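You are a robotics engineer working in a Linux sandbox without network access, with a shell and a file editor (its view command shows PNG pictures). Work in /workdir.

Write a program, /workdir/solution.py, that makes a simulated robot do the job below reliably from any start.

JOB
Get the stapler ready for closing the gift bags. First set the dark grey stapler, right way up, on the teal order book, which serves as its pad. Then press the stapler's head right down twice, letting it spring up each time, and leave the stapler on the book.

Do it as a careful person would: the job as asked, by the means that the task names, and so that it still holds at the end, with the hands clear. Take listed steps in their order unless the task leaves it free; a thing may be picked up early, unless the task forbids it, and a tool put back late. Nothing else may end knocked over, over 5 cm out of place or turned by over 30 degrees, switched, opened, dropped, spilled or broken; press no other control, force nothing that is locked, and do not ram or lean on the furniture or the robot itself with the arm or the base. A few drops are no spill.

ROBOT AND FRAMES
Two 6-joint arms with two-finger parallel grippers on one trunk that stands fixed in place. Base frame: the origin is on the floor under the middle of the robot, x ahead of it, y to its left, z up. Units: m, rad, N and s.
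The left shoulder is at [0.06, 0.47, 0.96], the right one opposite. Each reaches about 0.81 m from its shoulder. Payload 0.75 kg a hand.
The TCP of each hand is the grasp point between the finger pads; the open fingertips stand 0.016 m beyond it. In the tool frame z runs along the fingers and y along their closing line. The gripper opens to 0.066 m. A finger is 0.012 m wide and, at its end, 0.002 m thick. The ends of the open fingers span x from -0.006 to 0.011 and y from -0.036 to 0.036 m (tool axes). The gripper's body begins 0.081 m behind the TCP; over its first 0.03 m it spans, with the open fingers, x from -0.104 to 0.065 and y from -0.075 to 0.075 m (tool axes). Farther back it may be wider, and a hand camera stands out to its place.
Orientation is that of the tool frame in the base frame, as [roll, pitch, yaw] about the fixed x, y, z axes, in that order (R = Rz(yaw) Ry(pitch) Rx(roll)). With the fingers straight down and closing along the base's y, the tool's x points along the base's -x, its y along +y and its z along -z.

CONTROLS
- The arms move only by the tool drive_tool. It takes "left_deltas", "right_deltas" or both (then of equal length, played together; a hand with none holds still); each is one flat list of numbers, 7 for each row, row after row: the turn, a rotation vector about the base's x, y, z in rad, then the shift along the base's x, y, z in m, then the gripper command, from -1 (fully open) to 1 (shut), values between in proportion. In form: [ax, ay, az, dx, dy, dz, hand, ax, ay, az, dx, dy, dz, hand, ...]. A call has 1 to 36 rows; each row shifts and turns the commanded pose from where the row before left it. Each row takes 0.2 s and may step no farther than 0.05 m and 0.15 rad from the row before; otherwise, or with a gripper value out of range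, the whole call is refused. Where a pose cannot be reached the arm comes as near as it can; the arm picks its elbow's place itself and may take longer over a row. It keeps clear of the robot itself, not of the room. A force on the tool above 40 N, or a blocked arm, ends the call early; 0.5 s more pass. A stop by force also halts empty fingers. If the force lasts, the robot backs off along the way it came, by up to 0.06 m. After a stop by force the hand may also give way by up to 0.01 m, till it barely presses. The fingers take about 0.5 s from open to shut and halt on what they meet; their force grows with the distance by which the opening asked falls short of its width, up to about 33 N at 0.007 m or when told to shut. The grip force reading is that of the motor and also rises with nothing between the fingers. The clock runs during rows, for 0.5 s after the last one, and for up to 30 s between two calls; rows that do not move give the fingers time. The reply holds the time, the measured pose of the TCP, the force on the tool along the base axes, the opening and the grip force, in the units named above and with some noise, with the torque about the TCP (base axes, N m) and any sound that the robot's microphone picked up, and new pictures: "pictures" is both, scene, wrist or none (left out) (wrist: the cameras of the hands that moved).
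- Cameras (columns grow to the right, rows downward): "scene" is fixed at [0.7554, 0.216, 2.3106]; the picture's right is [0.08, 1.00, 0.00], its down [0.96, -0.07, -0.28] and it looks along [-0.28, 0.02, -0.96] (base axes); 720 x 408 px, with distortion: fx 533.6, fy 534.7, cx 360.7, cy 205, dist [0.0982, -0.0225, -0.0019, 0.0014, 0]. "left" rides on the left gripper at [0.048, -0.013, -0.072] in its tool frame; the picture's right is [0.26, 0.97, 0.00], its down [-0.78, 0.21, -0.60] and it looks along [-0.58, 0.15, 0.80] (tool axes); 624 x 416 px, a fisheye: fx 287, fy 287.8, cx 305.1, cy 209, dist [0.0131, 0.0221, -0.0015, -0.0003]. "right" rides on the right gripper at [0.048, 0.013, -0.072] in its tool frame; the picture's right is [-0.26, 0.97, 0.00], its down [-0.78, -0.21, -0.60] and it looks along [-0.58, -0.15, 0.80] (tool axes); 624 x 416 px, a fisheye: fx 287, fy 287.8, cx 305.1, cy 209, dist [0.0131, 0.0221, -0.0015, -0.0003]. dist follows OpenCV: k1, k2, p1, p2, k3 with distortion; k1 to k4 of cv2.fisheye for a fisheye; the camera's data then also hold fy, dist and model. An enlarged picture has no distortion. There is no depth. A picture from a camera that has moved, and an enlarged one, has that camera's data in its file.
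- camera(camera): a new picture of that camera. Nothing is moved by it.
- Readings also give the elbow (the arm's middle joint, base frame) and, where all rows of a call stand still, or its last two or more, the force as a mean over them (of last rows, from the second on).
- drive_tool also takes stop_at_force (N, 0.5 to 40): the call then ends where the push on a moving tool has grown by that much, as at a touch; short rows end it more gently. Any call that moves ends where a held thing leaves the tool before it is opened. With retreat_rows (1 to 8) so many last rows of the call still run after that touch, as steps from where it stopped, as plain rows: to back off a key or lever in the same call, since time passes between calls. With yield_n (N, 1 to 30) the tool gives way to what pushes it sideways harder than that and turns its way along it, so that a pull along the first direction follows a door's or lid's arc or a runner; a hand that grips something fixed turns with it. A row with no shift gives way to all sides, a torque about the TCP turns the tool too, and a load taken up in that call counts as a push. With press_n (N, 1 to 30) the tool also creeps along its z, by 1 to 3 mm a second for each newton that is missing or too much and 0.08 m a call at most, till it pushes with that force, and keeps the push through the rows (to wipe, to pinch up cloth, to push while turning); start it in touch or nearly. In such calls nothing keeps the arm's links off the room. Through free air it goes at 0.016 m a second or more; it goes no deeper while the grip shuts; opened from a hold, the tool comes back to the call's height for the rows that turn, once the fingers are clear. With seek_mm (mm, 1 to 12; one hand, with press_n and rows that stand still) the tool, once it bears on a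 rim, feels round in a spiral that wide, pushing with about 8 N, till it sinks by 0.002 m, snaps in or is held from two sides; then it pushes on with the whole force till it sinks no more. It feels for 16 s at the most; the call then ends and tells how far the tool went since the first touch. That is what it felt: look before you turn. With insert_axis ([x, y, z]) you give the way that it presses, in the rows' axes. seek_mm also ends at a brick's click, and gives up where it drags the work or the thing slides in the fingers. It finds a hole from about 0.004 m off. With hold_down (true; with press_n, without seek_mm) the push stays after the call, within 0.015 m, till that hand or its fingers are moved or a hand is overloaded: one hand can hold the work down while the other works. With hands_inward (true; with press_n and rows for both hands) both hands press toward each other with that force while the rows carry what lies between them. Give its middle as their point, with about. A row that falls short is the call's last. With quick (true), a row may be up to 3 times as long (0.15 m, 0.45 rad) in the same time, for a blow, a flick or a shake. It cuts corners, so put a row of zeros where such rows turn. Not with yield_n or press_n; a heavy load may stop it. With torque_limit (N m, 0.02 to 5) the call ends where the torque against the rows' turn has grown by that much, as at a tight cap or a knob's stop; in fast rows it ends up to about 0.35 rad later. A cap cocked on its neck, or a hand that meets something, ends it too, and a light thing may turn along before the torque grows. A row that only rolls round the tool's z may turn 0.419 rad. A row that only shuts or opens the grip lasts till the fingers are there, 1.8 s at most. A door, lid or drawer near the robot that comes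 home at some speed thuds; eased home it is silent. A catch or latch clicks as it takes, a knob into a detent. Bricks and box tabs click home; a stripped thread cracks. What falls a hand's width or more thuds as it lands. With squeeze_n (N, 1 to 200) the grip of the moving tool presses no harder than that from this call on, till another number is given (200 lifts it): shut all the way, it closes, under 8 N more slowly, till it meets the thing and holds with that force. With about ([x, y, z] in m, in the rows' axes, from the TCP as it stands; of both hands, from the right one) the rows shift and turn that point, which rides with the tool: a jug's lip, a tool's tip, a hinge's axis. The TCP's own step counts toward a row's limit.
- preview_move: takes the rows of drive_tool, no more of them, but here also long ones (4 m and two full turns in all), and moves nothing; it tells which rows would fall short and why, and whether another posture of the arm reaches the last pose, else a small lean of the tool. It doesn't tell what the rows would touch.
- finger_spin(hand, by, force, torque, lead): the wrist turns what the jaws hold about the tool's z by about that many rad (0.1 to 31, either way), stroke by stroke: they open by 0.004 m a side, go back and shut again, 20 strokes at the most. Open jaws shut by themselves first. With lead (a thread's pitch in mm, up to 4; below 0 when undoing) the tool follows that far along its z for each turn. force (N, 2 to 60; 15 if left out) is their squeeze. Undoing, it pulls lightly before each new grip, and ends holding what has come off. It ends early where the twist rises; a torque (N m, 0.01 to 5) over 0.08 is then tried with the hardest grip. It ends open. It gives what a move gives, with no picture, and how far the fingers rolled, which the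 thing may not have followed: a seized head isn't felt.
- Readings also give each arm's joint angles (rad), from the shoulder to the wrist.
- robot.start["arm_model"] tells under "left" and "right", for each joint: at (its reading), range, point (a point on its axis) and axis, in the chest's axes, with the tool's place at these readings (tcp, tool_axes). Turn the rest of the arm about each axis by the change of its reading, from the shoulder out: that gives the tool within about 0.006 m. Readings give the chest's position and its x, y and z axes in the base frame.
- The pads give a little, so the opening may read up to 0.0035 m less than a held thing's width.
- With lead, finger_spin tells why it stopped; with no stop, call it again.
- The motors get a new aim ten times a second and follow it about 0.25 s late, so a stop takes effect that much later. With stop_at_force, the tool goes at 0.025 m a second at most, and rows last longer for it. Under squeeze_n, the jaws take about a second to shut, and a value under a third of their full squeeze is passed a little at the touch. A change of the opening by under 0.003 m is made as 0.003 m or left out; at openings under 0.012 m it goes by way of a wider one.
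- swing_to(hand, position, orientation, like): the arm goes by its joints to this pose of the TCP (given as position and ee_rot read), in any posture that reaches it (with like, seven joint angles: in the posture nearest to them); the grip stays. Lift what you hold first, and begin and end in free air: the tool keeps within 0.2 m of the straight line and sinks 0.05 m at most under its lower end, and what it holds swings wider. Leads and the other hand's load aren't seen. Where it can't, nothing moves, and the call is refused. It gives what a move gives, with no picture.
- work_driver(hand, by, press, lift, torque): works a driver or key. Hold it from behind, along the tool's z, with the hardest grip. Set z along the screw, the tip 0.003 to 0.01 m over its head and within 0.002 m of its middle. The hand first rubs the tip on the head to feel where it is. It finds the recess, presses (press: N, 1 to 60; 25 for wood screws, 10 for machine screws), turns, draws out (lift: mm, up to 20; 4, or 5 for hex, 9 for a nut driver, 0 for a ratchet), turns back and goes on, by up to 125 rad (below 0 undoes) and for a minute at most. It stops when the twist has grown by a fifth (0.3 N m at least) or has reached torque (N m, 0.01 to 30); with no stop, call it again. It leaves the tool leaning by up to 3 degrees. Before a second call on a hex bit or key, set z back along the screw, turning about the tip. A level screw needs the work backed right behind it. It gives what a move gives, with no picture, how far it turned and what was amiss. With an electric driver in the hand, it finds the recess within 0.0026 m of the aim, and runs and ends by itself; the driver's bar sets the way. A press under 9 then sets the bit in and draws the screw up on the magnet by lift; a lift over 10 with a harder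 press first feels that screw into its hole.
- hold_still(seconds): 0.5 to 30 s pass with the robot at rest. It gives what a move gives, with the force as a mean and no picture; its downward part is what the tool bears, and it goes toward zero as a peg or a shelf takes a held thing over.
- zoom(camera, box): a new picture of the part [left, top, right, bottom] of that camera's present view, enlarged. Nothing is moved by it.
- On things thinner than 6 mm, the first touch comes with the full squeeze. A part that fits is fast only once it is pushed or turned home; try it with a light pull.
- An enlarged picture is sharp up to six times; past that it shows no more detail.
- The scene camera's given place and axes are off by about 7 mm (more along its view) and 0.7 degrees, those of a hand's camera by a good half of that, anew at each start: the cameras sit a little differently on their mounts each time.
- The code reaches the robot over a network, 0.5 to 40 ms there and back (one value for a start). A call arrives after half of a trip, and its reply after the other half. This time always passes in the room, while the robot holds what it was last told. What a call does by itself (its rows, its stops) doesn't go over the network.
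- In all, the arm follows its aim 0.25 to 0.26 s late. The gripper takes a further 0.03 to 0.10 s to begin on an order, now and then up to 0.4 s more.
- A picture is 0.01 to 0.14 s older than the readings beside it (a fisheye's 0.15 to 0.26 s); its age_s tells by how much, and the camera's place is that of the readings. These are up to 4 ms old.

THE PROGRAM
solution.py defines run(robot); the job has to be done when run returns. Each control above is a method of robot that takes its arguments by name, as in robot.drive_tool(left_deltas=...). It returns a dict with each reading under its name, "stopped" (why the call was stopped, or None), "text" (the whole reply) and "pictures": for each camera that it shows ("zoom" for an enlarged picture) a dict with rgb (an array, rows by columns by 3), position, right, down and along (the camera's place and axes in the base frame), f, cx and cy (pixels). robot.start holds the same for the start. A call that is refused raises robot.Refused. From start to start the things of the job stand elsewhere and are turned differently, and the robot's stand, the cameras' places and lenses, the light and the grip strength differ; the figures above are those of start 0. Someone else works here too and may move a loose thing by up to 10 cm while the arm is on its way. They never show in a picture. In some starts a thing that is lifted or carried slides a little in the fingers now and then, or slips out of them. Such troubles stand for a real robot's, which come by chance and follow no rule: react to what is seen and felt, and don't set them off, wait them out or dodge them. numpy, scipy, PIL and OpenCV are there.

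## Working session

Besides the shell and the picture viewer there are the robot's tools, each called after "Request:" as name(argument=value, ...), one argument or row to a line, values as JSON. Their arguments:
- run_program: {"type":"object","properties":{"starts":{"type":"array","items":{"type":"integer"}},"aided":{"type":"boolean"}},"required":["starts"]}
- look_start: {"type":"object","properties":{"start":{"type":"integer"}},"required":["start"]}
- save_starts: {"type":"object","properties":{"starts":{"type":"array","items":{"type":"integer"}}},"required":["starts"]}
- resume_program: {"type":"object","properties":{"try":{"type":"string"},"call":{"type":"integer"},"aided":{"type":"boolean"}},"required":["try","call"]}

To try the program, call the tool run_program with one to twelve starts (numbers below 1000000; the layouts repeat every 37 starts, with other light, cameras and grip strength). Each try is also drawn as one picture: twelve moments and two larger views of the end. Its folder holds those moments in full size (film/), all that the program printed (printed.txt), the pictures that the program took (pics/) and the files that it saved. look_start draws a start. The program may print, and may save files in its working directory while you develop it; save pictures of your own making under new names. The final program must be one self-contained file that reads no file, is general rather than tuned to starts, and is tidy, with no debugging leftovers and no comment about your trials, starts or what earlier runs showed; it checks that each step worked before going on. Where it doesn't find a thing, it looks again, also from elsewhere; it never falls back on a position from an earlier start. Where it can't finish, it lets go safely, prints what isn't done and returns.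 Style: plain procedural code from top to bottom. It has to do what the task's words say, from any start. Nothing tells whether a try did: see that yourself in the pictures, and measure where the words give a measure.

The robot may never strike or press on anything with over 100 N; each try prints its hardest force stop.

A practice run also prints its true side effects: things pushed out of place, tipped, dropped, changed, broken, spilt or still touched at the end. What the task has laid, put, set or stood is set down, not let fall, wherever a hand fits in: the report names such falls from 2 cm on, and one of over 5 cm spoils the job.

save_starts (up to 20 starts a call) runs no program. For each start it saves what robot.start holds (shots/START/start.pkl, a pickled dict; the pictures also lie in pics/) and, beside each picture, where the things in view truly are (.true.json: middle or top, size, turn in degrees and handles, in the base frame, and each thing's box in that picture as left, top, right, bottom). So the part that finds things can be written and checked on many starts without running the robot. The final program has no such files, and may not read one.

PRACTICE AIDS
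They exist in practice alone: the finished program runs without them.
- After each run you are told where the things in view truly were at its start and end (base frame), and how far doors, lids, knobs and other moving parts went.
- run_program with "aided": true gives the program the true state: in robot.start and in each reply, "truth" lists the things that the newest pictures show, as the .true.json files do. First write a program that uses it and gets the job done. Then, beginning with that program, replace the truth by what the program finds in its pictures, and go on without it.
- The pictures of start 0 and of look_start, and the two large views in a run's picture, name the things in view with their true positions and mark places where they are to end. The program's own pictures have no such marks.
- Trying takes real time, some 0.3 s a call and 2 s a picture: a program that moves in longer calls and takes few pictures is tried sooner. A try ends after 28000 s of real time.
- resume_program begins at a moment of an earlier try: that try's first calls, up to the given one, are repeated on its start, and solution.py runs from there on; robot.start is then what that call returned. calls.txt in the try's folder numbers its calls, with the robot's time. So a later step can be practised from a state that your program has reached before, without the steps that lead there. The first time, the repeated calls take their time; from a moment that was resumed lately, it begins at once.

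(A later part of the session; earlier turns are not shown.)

View /workdir/dev/v.png

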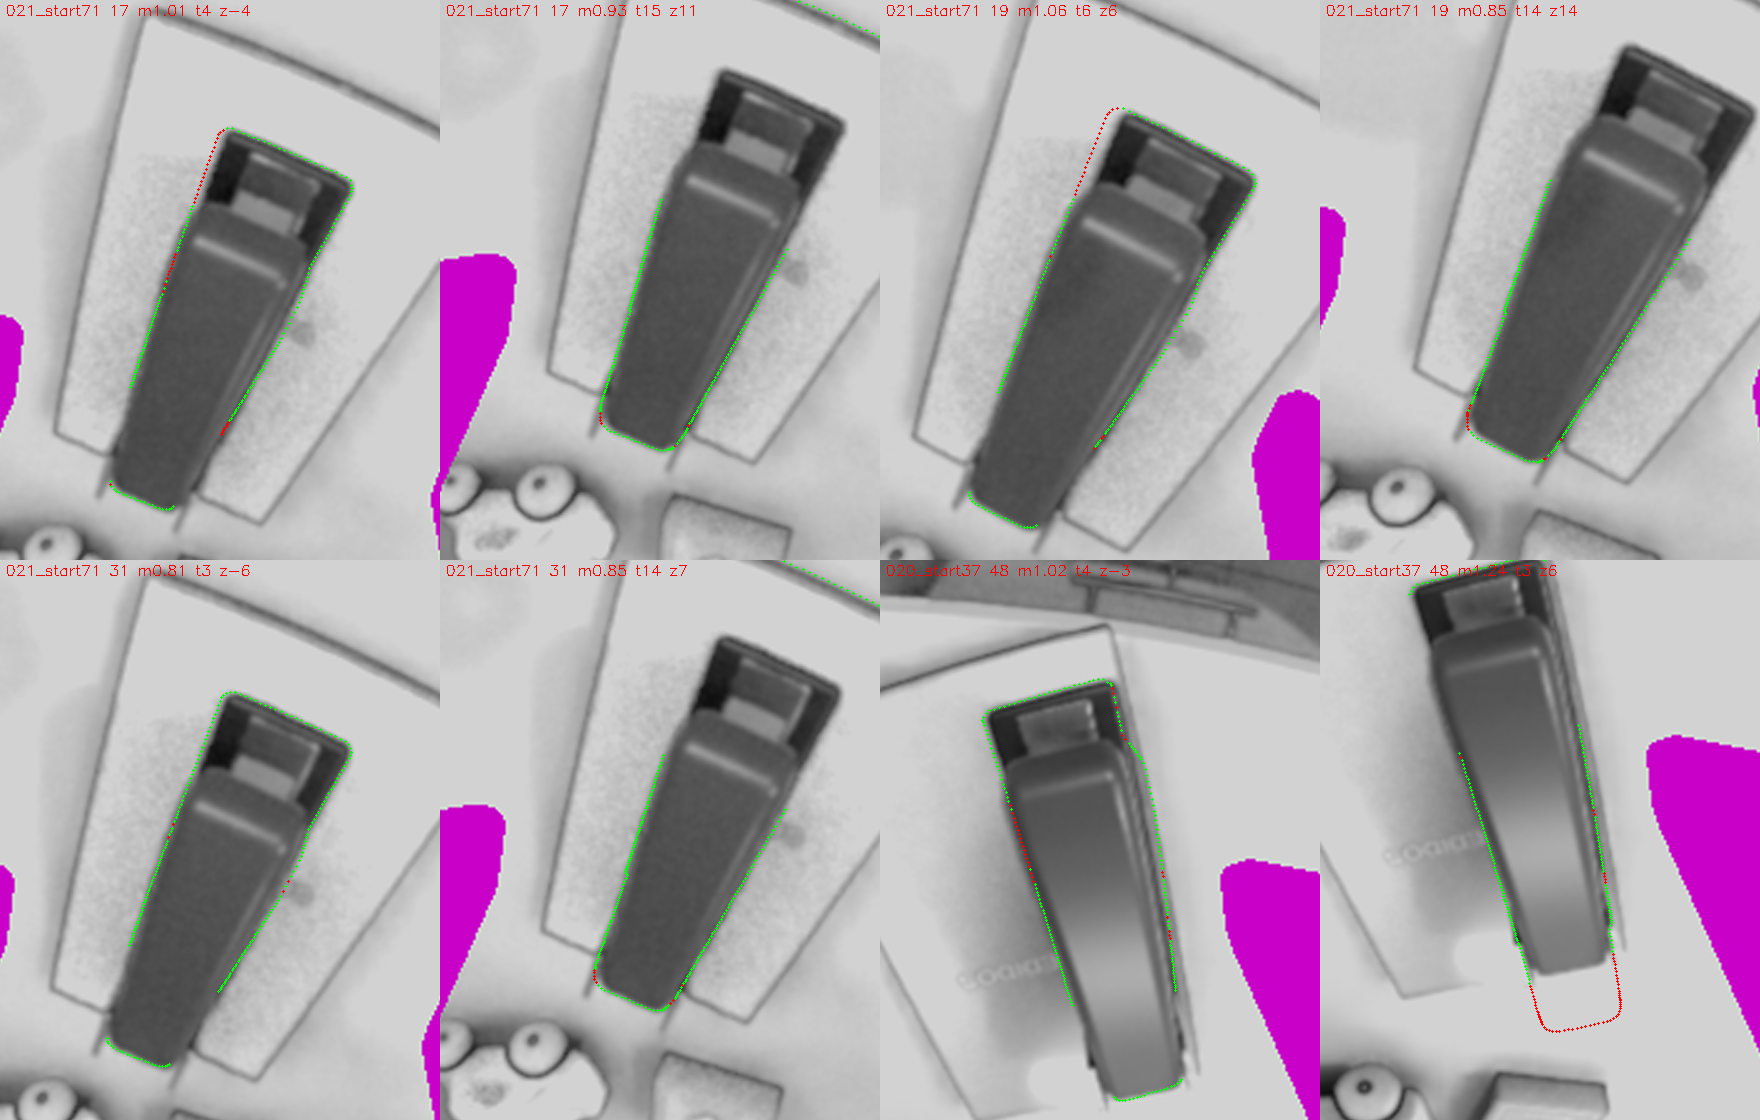

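```bash
cd /workdir; wc dev/src.py; sed -n 1,420p dev/src.py
```

```text
  939  5929 47089 dev/src.py
"""Set the stapler on the order book, press its head right down twice, and leave it there.

The scene camera says roughly where things are. The hand camera, by fitting the outlines of
known shapes, says where the hand truly is relative to them. A hand pose is the vector
(x, y, z, heading, lean, roll); the pose of a thing is a 4x4 matrix.
"""
import itertools
from collections import namedtuple

import cv2
import numpy as np
from scipy.optimize import least_squares
from scipy.spatial import ConvexHull
from scipy.spatial.transform import Rotation
import pickle  #DBG
DBG_NO_SCENE = False  #DBG
DBG_DROP = False  #DBG

HANDS = ("left", "right")
OPEN, SHUT = -1.0, 1.0
COUNTER = 0.92                        # height of the counter top
BOOK_HALF = np.array([0.095, 0.051])  # half length and half width of the book
BOOK_THICK = 0.009
FOOT = np.array([(x, y, 0.0) for x in (-0.075, 0.075) for y in (-0.019, 0.019)])
THUMB_SPOT = np.array([0.055, 0.0, 0.054])  # in the stapler's frame: x towards its nose, z up
FINGERTIP = np.array([0.004, 0.0, 0.016])  # end of the shut fingers, in the tool frame
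WRIST = 0.2                           # from the wrist's centre to the TCP
EASY_STRETCH, FULL_STRETCH = 0.578, 0.6  # from the shoulder to the wrist's centre
PRESS_STRETCHES = (0.5, 0.52, 0.535, 0.55)  # a bent elbow leaves more of the force for the push
CARRY_HEIGHT = 0.034                  # of the stapler's foot over the counter
FIRM = 37.0                           # a push just short of the force at which the arm stops
FINGERS_DOWN = np.diag([-1.0, 1.0, -1.0])
LOOKOUTS = (("right", 0.34, -0.14), ("left", 0.34, 0.16), ("right", 0.34, -0.3), ("left", 0.46, 0.22),
            ("right", 0.44, -0.08), ("left", 0.32, 0.3))

# A fitted pose, the share and the number of outline points that edges confirm, and a mean error in pixels.
Fit = namedtuple("Fit", "pose share count misfit")


# ---------------------------------------------------------------- geometry

def wrap(angle):
    return (angle + np.pi) % (2 * np.pi) - np.pi


def unit(v):
    return v / np.linalg.norm(v, axis=-1, keepdims=True)


def frame(position=(0, 0, 0), rotation=np.eye(3)):
    pose = np.eye(4)
    pose[:3, :3], pose[:3, 3] = rotation, position
    return pose


def turned(rotvec, about=np.zeros(3)):
    rotation = Rotation.from_rotvec(rotvec).as_matrix()
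    return frame(about - rotation @ about, rotation)


def level(x, y, z, heading):
    return frame((x, y, z)) @ turned((0, 0, heading))


def apply(pose, points):
    return points @ pose[:3, :3].T + pose[:3, 3]


def heading_of(pose):
    return np.arctan2(pose[1, 0], pose[0, 0])


def tool_frame(q):
    return frame(q[:3], Rotation.from_euler("ZXY", [q[3], q[5], -q[4]]).as_matrix() @ FINGERS_DOWN)


def tool_vector(pose, near_heading):
    heading, roll, lean = Rotation.from_matrix(pose[:3, :3] @ FINGERS_DOWN).as_euler("ZXY")
    return np.array([*pose[:3, 3], near_heading + wrap(heading - near_heading), -lean, roll])


# ---------------------------------------------------------------- shapes

def solid(points):
    """A convex body: its corners, its face planes, and for each edge its faces and ends."""
    points = np.array(points, float)
    hull = ConvexHull(points)
    edges = np.array([(f, g, *np.intersect1d(hull.simplices[f], hull.simplices[g]))
                      for f in range(len(hull.simplices)) for g in hull.neighbors[f] if g > f])
    return {"points": points, "planes": hull.equations, "faces": edges[:, :2], "ends": edges[:, 2:]}


def box(xs, ys, zs):
    return list(itertools.product(xs, ys, zs))


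def stapler_shape():
    """The dark parts give the outline; the shiny parts may have any colour."""
    head = [(x, side * (half - inset), z)
            for x, low, top, half in ((-0.070, 0.0196, 0.0307, 0.0142), (-0.035, 0.0238, 0.0384, 0.0142),
                                      (0.056, 0.0346, 0.0541, 0.0142), (0.068, 0.0360, 0.0513, 0.0142),
                                      (0.0723, 0.0365, 0.0474, 0.0119))
            for inset, z in ((0, low), (0, top - 0.005), (0.0015, top - 0.0015), (0.005, top))
            for side in (-1, 1)]
    magazine = [(x, y, z + 0.14 * x) for x, y, z in box((-0.06, 0.067), (-0.012, 0.012), (0.0184, 0.0284))]
    base = box((-0.075, 0.075), (-0.017, 0.017), (0, 0.003)) + box((-0.073, 0.073), (-0.019, 0.019), (0, 0.003))
    return {"dark": [solid(base), solid(head)],
            "shiny": [solid(box((-0.073, -0.042), (-0.0185, -0.0145), (0.004, 0.035))),
                      solid(box((-0.073, -0.042), (0.0145, 0.0185), (0.004, 0.035))),
                      solid(box((0.048, 0.070), (-0.011, 0.011), (0.003, 0.007))),
                      solid(magazine)],
            "middle": 0.025}


def book_shape():
    x, y = BOOK_HALF
    return {"dark": [solid(box((-x, x), (-y, y), (-0.001, 0)))], "shiny": [], "middle": 0.0}


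def finger_shape(width):
    """In the tool frame: the wedges at the fingers' ends, and the bulkier roots behind them."""
    end = [(-0.001, 0, 0.016), (0.0088, 0, 0.016), (-0.001, 0.0022, 0.016), (0.0088, 0.0022, 0.016)]
    waist = [(-0.0152, 0.004, -0.024), (0.0167, 0.004, -0.024), (-0.0152, 0.02, -0.024), (0.0167, 0.02, -0.024)]
    root = waist + box((-0.032, 0.026), (0.008, 0.045), (-0.07,))
    knuckle = box((0.0, 0.026), (0.004, 0.045), (-0.028, -0.06))
    pair = [[solid([(x, side * (width / 2 + y), z) for x, y, z in part]) for side in (-1, 1)]
            for part in (end + waist, root, knuckle)]
    return {"dark": pair[0], "shiny": pair[1] + pair[2]}


def covers(bodies, eye, points, grow=0.0):
    """Whether the line of sight from the eye through each point meets one of the bodies."""
    met = np.zeros(points.shape[:-1], bool)
    for body in bodies:
        gap = body["planes"][:, :3] @ eye + body["planes"][:, 3] - grow
        rate = (points - eye) @ body["planes"][:, :3].T + 1e-12
        met |= np.where(rate < 0, -gap / rate, 0).max(-1) < np.where(rate > 0, -gap / rate, np.inf).min(-1)
    return met


def outline(body, eye):
    """Points on a body's outline, and edge directions such that sight x direction points outward."""
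    front = body["planes"][:, :3] @ eye + body["planes"][:, 3] > 0
    ends = body["ends"][front[body["faces"][:, 0]] != front[body["faces"][:, 1]]]
    first, along = body["points"][ends[:, 0]], np.diff(body["points"][ends], axis=1)[:, 0]
    counts = np.maximum(1, np.round(np.linalg.norm(along, axis=1) / 0.0015)).astype(int)
    along = np.repeat(along, counts, axis=0)
    share = np.concatenate([(np.arange(n) + 0.5) / n for n in counts])
    points = np.repeat(first, counts, axis=0) + along * share[:, None]
    outward = np.sum(np.cross(points - eye, along) * (points - body["points"].mean(0)), axis=1)
    return points, along * np.sign(outward)[:, None]


# ---------------------------------------------------------------- pictures

def camera_frame(picture):
    axes = np.column_stack([picture["right"], picture["down"], picture["along"]])
    return frame(picture["position"], Rotation.from_matrix(axes).as_matrix())


def project(picture, points):
    """Pixels of points that are given in the camera's frame."""
    x, y, z = np.moveaxis(points, -1, 0)
    k = picture.get("dist")
    if picture.get("model") == "fisheye":
        r = np.hypot(x, y) + 1e-12
        a = np.minimum(np.arctan2(r, z), 1.6)
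        scale = a * (1 + k[0] * a ** 2 + k[1] * a ** 4 + k[2] * a ** 6 + k[3] * a ** 8) / r
        u, v = x * scale, y * scale
    else:
        u, v = x / np.maximum(z, 1e-3), y / np.maximum(z, 1e-3)
        if k is not None:
            r = np.minimum(u * u + v * v, 1.0)
            scale = 1 + k[0] * r + k[1] * r ** 2 + k[4] * r ** 3
            u, v = (u * scale + 2 * k[2] * u * v + k[3] * (r + 2 * u * u),
                    v * scale + 2 * k[3] * u * v + k[2] * (r + 2 * v * v))
    return np.stack([picture["cx"] + picture["f"] * u,
                     picture["cy"] + picture.get("fy", picture["f"]) * v], axis=-1)


def sample(view, image, points):
    """The image's values at a 2D array of camera-frame points; NaN where nothing is seen."""
    pixels = project(view["picture"], points).astype(np.float32)
    return cv2.remap(view[image], pixels[..., 0], pixels[..., 1], cv2.INTER_LINEAR,
                     borderMode=cv2.BORDER_CONSTANT, borderValue=np.nan)


def make_view(picture):
    """Images, balanced on the white counter, in which "grey" or "teal" things are low."""
    rgb = cv2.GaussianBlur(picture["rgb"].astype(np.float32), (0, 0), 0.7)
    least = rgb.min(axis=2)
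    low, high = np.percentile(least, [85, 96])
    rgb /= np.maximum(np.median(rgb[(least >= low) & (least <= high)], axis=0), 1.0)
    red, green, blue = np.moveaxis(rgb, 2, 0)
    light = rgb.mean(axis=2)
    teal = (np.minimum(green, 1.2 * blue) - red - 2 * np.maximum(blue - 1.2 * green, 0)) / (light + 0.1)
    not_grey = light + 2 * np.maximum(np.abs(green - red) / (light + 0.1) - 0.06, 0)
    view = {"picture": picture, "camera": camera_frame(picture),
            "grey": 1.26 * np.sqrt(np.minimum(not_grey, 0.9)) - 0.37,  # the root weakens shadows' edges
            "teal": 0.9 - 2.4 * np.clip(teal, 0, 0.25),
            "bare": np.where(np.abs(green - red) + np.abs(green - blue) < 0.16, light, 0).astype(np.float32)}
    if picture.get("model") == "fisheye":
        rows, columns = np.indices(light.shape)
        rim = np.hypot(columns - light.shape[1] / 2, rows - light.shape[0] / 2) > 0.5 * light.shape[1]
        view["grey"][rim] = view["teal"][rim] = np.nan
    return view


def hide(view, shape, pose, images, margin):
    """Blank out what a shape at this pose covers."""
    to_camera = np.linalg.inv(view["camera"]) @ pose
    eye = np.linalg.inv(to_camera)[:3, 3]
    mask = np.zeros(view["grey"].shape, np.uint8)
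    for body in shape["dark"] + shape["shiny"]:
        pixels = project(view["picture"], apply(to_camera, outline(body, eye)[0]))
        cv2.fillConvexPoly(mask, cv2.convexHull(pixels.round().astype(np.int32)), 1)
    mask = cv2.dilate(mask, cv2.getStructuringElement(cv2.MORPH_ELLIPSE, (2 * margin + 1,) * 2))
    for image in images:
        view[image] = np.where(mask > 0, np.nan, view[image]).astype(np.float32)


def floor_grid(centre, half, cell):
    steps = np.arange(-round(half / cell), round(half / cell) + 1) * cell
    x, y = np.meshgrid(steps, steps, indexing="ij")
    return np.stack([x, y, np.zeros_like(x)], axis=-1) + centre


def search(view, image, shape, guess, span, turns, cell=0.003, count=1):
    """The best poses within span of the guess, by matching the silhouette in a view from above."""
    centre = apply(guess, np.array([0, 0, shape["middle"]]))
    half = round(0.13 / cell) * cell
    ground = floor_grid(centre, half + round(span / cell) * cell, cell)
    seen = sample(view, image, apply(np.linalg.inv(view["camera"]), ground))
    likeness = np.nan_to_num(np.clip((0.62 - seen) / 0.25, -1, 1))
    patch = floor_grid(centre, half, cell)
    poses, scores = [], []
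    for turn in turns:
        pose = guess @ turned((0, 0, turn))
        eye, points = (apply(np.linalg.inv(pose), p) for p in (view["camera"][:3, 3], patch))
        inside, shiny = covers(shape["dark"], eye, points), covers(shape["shiny"], eye, points)
        near = cv2.dilate((inside | shiny).astype(np.uint8), np.ones((3, 3)), iterations=round(0.012 / cell))
        ring = (near > 0) & ~inside & ~shiny
        template = inside / max(inside.sum(), 1) - ring / max(ring.sum(), 1)
        poses.append(pose)
        scores.append(cv2.matchTemplate(likeness, template.astype(np.float32), cv2.TM_CCORR))
    scores, found, gap = np.array(scores), [], round(0.05 / cell)
    for _ in range(count):
        k, i, j = np.unravel_index(scores.argmax(), scores.shape)
        shift = (np.array([i, j]) - scores.shape[1] // 2) * cell
        found.append(frame((*shift, 0)) @ poses[k])
        scores[:, max(0, i - gap):i + gap, max(0, j - gap):j + gap] = -np.inf
    return found


def find_edges(view, image, shape, pose, reach):
    """For each visible outline point, the nearby line of sight where the image steps up outward."""
    to_camera = np.linalg.inv(view["camera"]) @ pose
    eye = np.linalg.inv(to_camera)[:3, 3]
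    parts = []
    for body in shape["dark"]:
        points, along = outline(body, eye)
        others = [other for other in shape["dark"] if other is not body]
        hidden = covers(others, eye, points) | covers(shape["shiny"], eye, points, 0.0007)
        free = ~hidden & (np.linalg.norm(points - eye, axis=1) > 0.05)
        parts.append((points[free], along[free]))
    points, along = (np.concatenate(column) for column in zip(*parts))
    sight = unit(apply(to_camera, points))
    outward = unit(np.cross(sight, along @ to_camera[:3, :3].T)) / view["picture"]["f"]
    offsets = np.arange(-reach - 2, reach + 2.1, 0.5)
    profile = sample(view, image, sight[:, None] + outward[:, None] * offsets[:, None])
    step, offsets = np.nan_to_num(profile[:, 6:] - profile[:, :-6]), offsets[3:-3]
    best = np.argmax((step * np.exp(-0.5 * (offsets / reach) ** 2))[:, 1:-1], axis=1) + 1
    before, peak, after = (step[np.arange(len(best)), best + d] for d in (-1, 0, 1))
    offset = offsets[best] + 0.25 * np.clip((before - after) / np.minimum(before - 2 * peak + after, -1e-6), -2, 2)
    middle = profile.shape[1] // 2
    seen = np.isfinite(profile[:, middle - 5:middle + 6]).all(axis=1)
    return {"points": points[seen], "along": along[seen], "offset": offset[seen],
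            "sharp": peak[seen] > 0.08, "rays": unit(sight + outward * offset[:, None])[seen]}


def misses(view, pose, points, along, rays):
    """By how many pixels the lines of sight pass the edges of a shape at this pose."""
    to_camera = np.linalg.inv(view["camera"]) @ pose
    normals = unit(np.cross(apply(to_camera, points), along @ to_camera[:3, :3].T))
    return np.sum(normals * rays, axis=1) * view["picture"]["f"]


def fit(view, image, shape, guess, pivot, spread, widest=18):
    """Shift and turn a shape about the pivot, within about spread, till its outline fits.

    A wide look for edges can be caught by shadows and a narrow one can fall short: both are tried.
    """
    def posed(x):
        change = x * spread
        return frame(change[:3]) @ turned(change[3:], pivot) @ guess

    def errors(x, edges, noise):
        return np.concatenate([misses(view, posed(x), *edges) / noise, x])

    def loss(squares):
        robust = np.array([np.log1p(squares), 1 / (1 + squares), -1 / (1 + squares) ** 2])
        robust[:, -6:] = [squares[-6:], np.ones(6), np.zeros(6)]
        return robust

    results = []
    for reaches in ([r for r in (30, 24, 18, 12, 8, 5, 3) if r <= widest], (8, 6, 4, 3)):
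        x = np.zeros(6)
        for reach in reaches:
            found = find_edges(view, image, shape, posed(x), reach)
            edges = [found[key][found["sharp"]] for key in ("points", "along", "rays")]
            x = least_squares(errors, x, args=(edges, 0.5 + reach / 2.5), loss=loss, max_nfev=15).x
        found = find_edges(view, image, shape, posed(x), 4)
        gaps = np.append(np.where(found["sharp"], np.minimum(np.abs(found["offset"]), 3), 3), 3)
        results.append(Fit(posed(x), np.mean(gaps < 2), np.sum(gaps < 2), gaps.mean() + 0.04 * np.linalg.norm(x)))
    return min(results, key=lambda result: result.misfit)


# ---------------------------------------------------------------- moving the arms

def reading(rig, hand):
    reply = rig["reply"]
    rotation = Rotation.from_euler("xyz", reply[hand + "_ee_rot"]).as_matrix()
    return tool_vector(frame(reply[hand + "_position"], rotation), rig["command"][hand][3])


def force(rig, hand):
    return np.array(rig["reply"][hand + "_contact_force"])


def where(rig, hand):
    """The hand's true pose, as far as the pictures have told it."""
    return reading(rig, hand) + rig["bias"][hand]


def finger_axis(q):
    heading, lean, roll = q[..., 3], q[..., 4], q[..., 5]
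    ahead, aside = np.sin(lean), np.cos(lean) * np.sin(roll)
    return np.stack([ahead * np.cos(heading) - aside * np.sin(heading),
                     ahead * np.sin(heading) + aside * np.cos(heading),
                     -np.cos(lean) * np.cos(roll)], axis=-1)


def shoulder_to_wrist(rig, hand, q, standoff=0.0):
    return q[..., :3] - (WRIST + standoff) * finger_axis(q) - rig["shoulder"][hand]


def stretch(rig, hand, q, standoff=0.0):
    return np.linalg.norm(shoulder_to_wrist(rig, hand, q, standoff), axis=-1)


def bearing(rig, hand, point):
    offset = point[..., :2] - rig["shoulder"][hand][:2]
    return np.arctan2(offset[..., 1], offset[..., 0])


def facing(rig, hand, point, heading):
    """The same heading, counted from the arm's own direction so that the wrist never winds up."""
    outward = bearing(rig, hand, point)
    return outward + wrap(heading - outward)


def pulled_in(rig, hand, q, limit=FULL_STRETCH):
    """The pose, shifted level towards the shoulder if the arm would stretch beyond the limit."""
    arm = shoulder_to_wrist(rig, hand, q)
    excess = np.hypot(*arm[:2]) - np.sqrt(max(limit ** 2 - arm[2] ** 2, 0.01))
    return q - np.array([*unit(arm[:2]), 0, 0, 0, 0]) * max(excess, 0)


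def tilted_to_reach(rig, hand, q, leans, most_roll, standoff=0.0, limit=EASY_STRETCH):
    """The pose, drawn back along the fingers by standoff and tilted just enough to be in reach."""
    changes = np.array([(0, 0, 0, 0, lean - q[4], roll) for lean in [q[4], *leans]
                        for roll in np.linspace(-most_roll, most_roll, 41)])
    excess = np.maximum(stretch(rig, hand, q + changes - rig["bias"][hand], standoff) - limit, 0)
    best = q + changes[np.argmin(np.hypot(changes[:, 4], 1.3 * changes[:, 5]) + 30 * excess)]
    best[:3] -= standoff * finger_axis(best)
    return best


def drive(rig, hand, goal, step=0.035, pause=0):
    """Take the commanded pose straight to the goal. False if the arm stopped on the way."""
    start = rig["command"][hand]
    change = goal - start
    count = int(np.ceil(max(np.linalg.norm(change[:3]) / step, np.abs(change[3:]).sum() / (3.5 * step), 1)))
    path = [start] + [pulled_in(rig, hand, start + change * (i + 1) / count) for i in range(count)]
    path += path[-1:] * pause
    while len(path) > 1:
        part, path = path[:37], path[36:]
        rows = []
        for a, b in zip(part, part[1:]):
            turn = Rotation.from_matrix(tool_frame(b)[:3, :3] @ tool_frame(a)[:3, :3].T).as_rotvec()
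            rows += [*turn, *(b - a)[:3], rig["grip"][hand]]
        try:
            rig["reply"] = rig["robot"].drive_tool(**{hand + "_deltas": list(map(float, rows))}, pictures="none")
        except rig["robot"].Refused as refusal:
            print("A move was refused:", refusal)
            return False
        rig["command"][hand] = part[-1]
        dbg_move(rig, hand)  #DBG
        if rig["reply"]["stopped"] or "out of reach" in rig["reply"]["text"]:
            rig["command"][hand] = reading(rig, hand)
            return False
    return True


def travel(rig, hand, target):
    """A long move through free air to a true pose."""
    for _ in range(3):
        if drive(rig, hand, target - rig["bias"][hand], pause=1):
            return True
    return False


def settle(rig, hand, target, tolerance=0.003, tries=4, limit=FULL_STRETCH):
    """Bring the hand to a true pose; the command leads by as much as the soft joints trail."""
    aim = pulled_in(rig, hand, target - rig["bias"][hand], limit)
    most_lead = np.array([0.015, 0.015, 0.035, 0.06, 0.06, 0.06])
    for _ in range(tries):
        lead = np.clip(rig["command"][hand] - reading(rig, hand), -most_lead, most_lead)
        if not drive(rig, hand, aim + lead, step=0.02):
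            return
```

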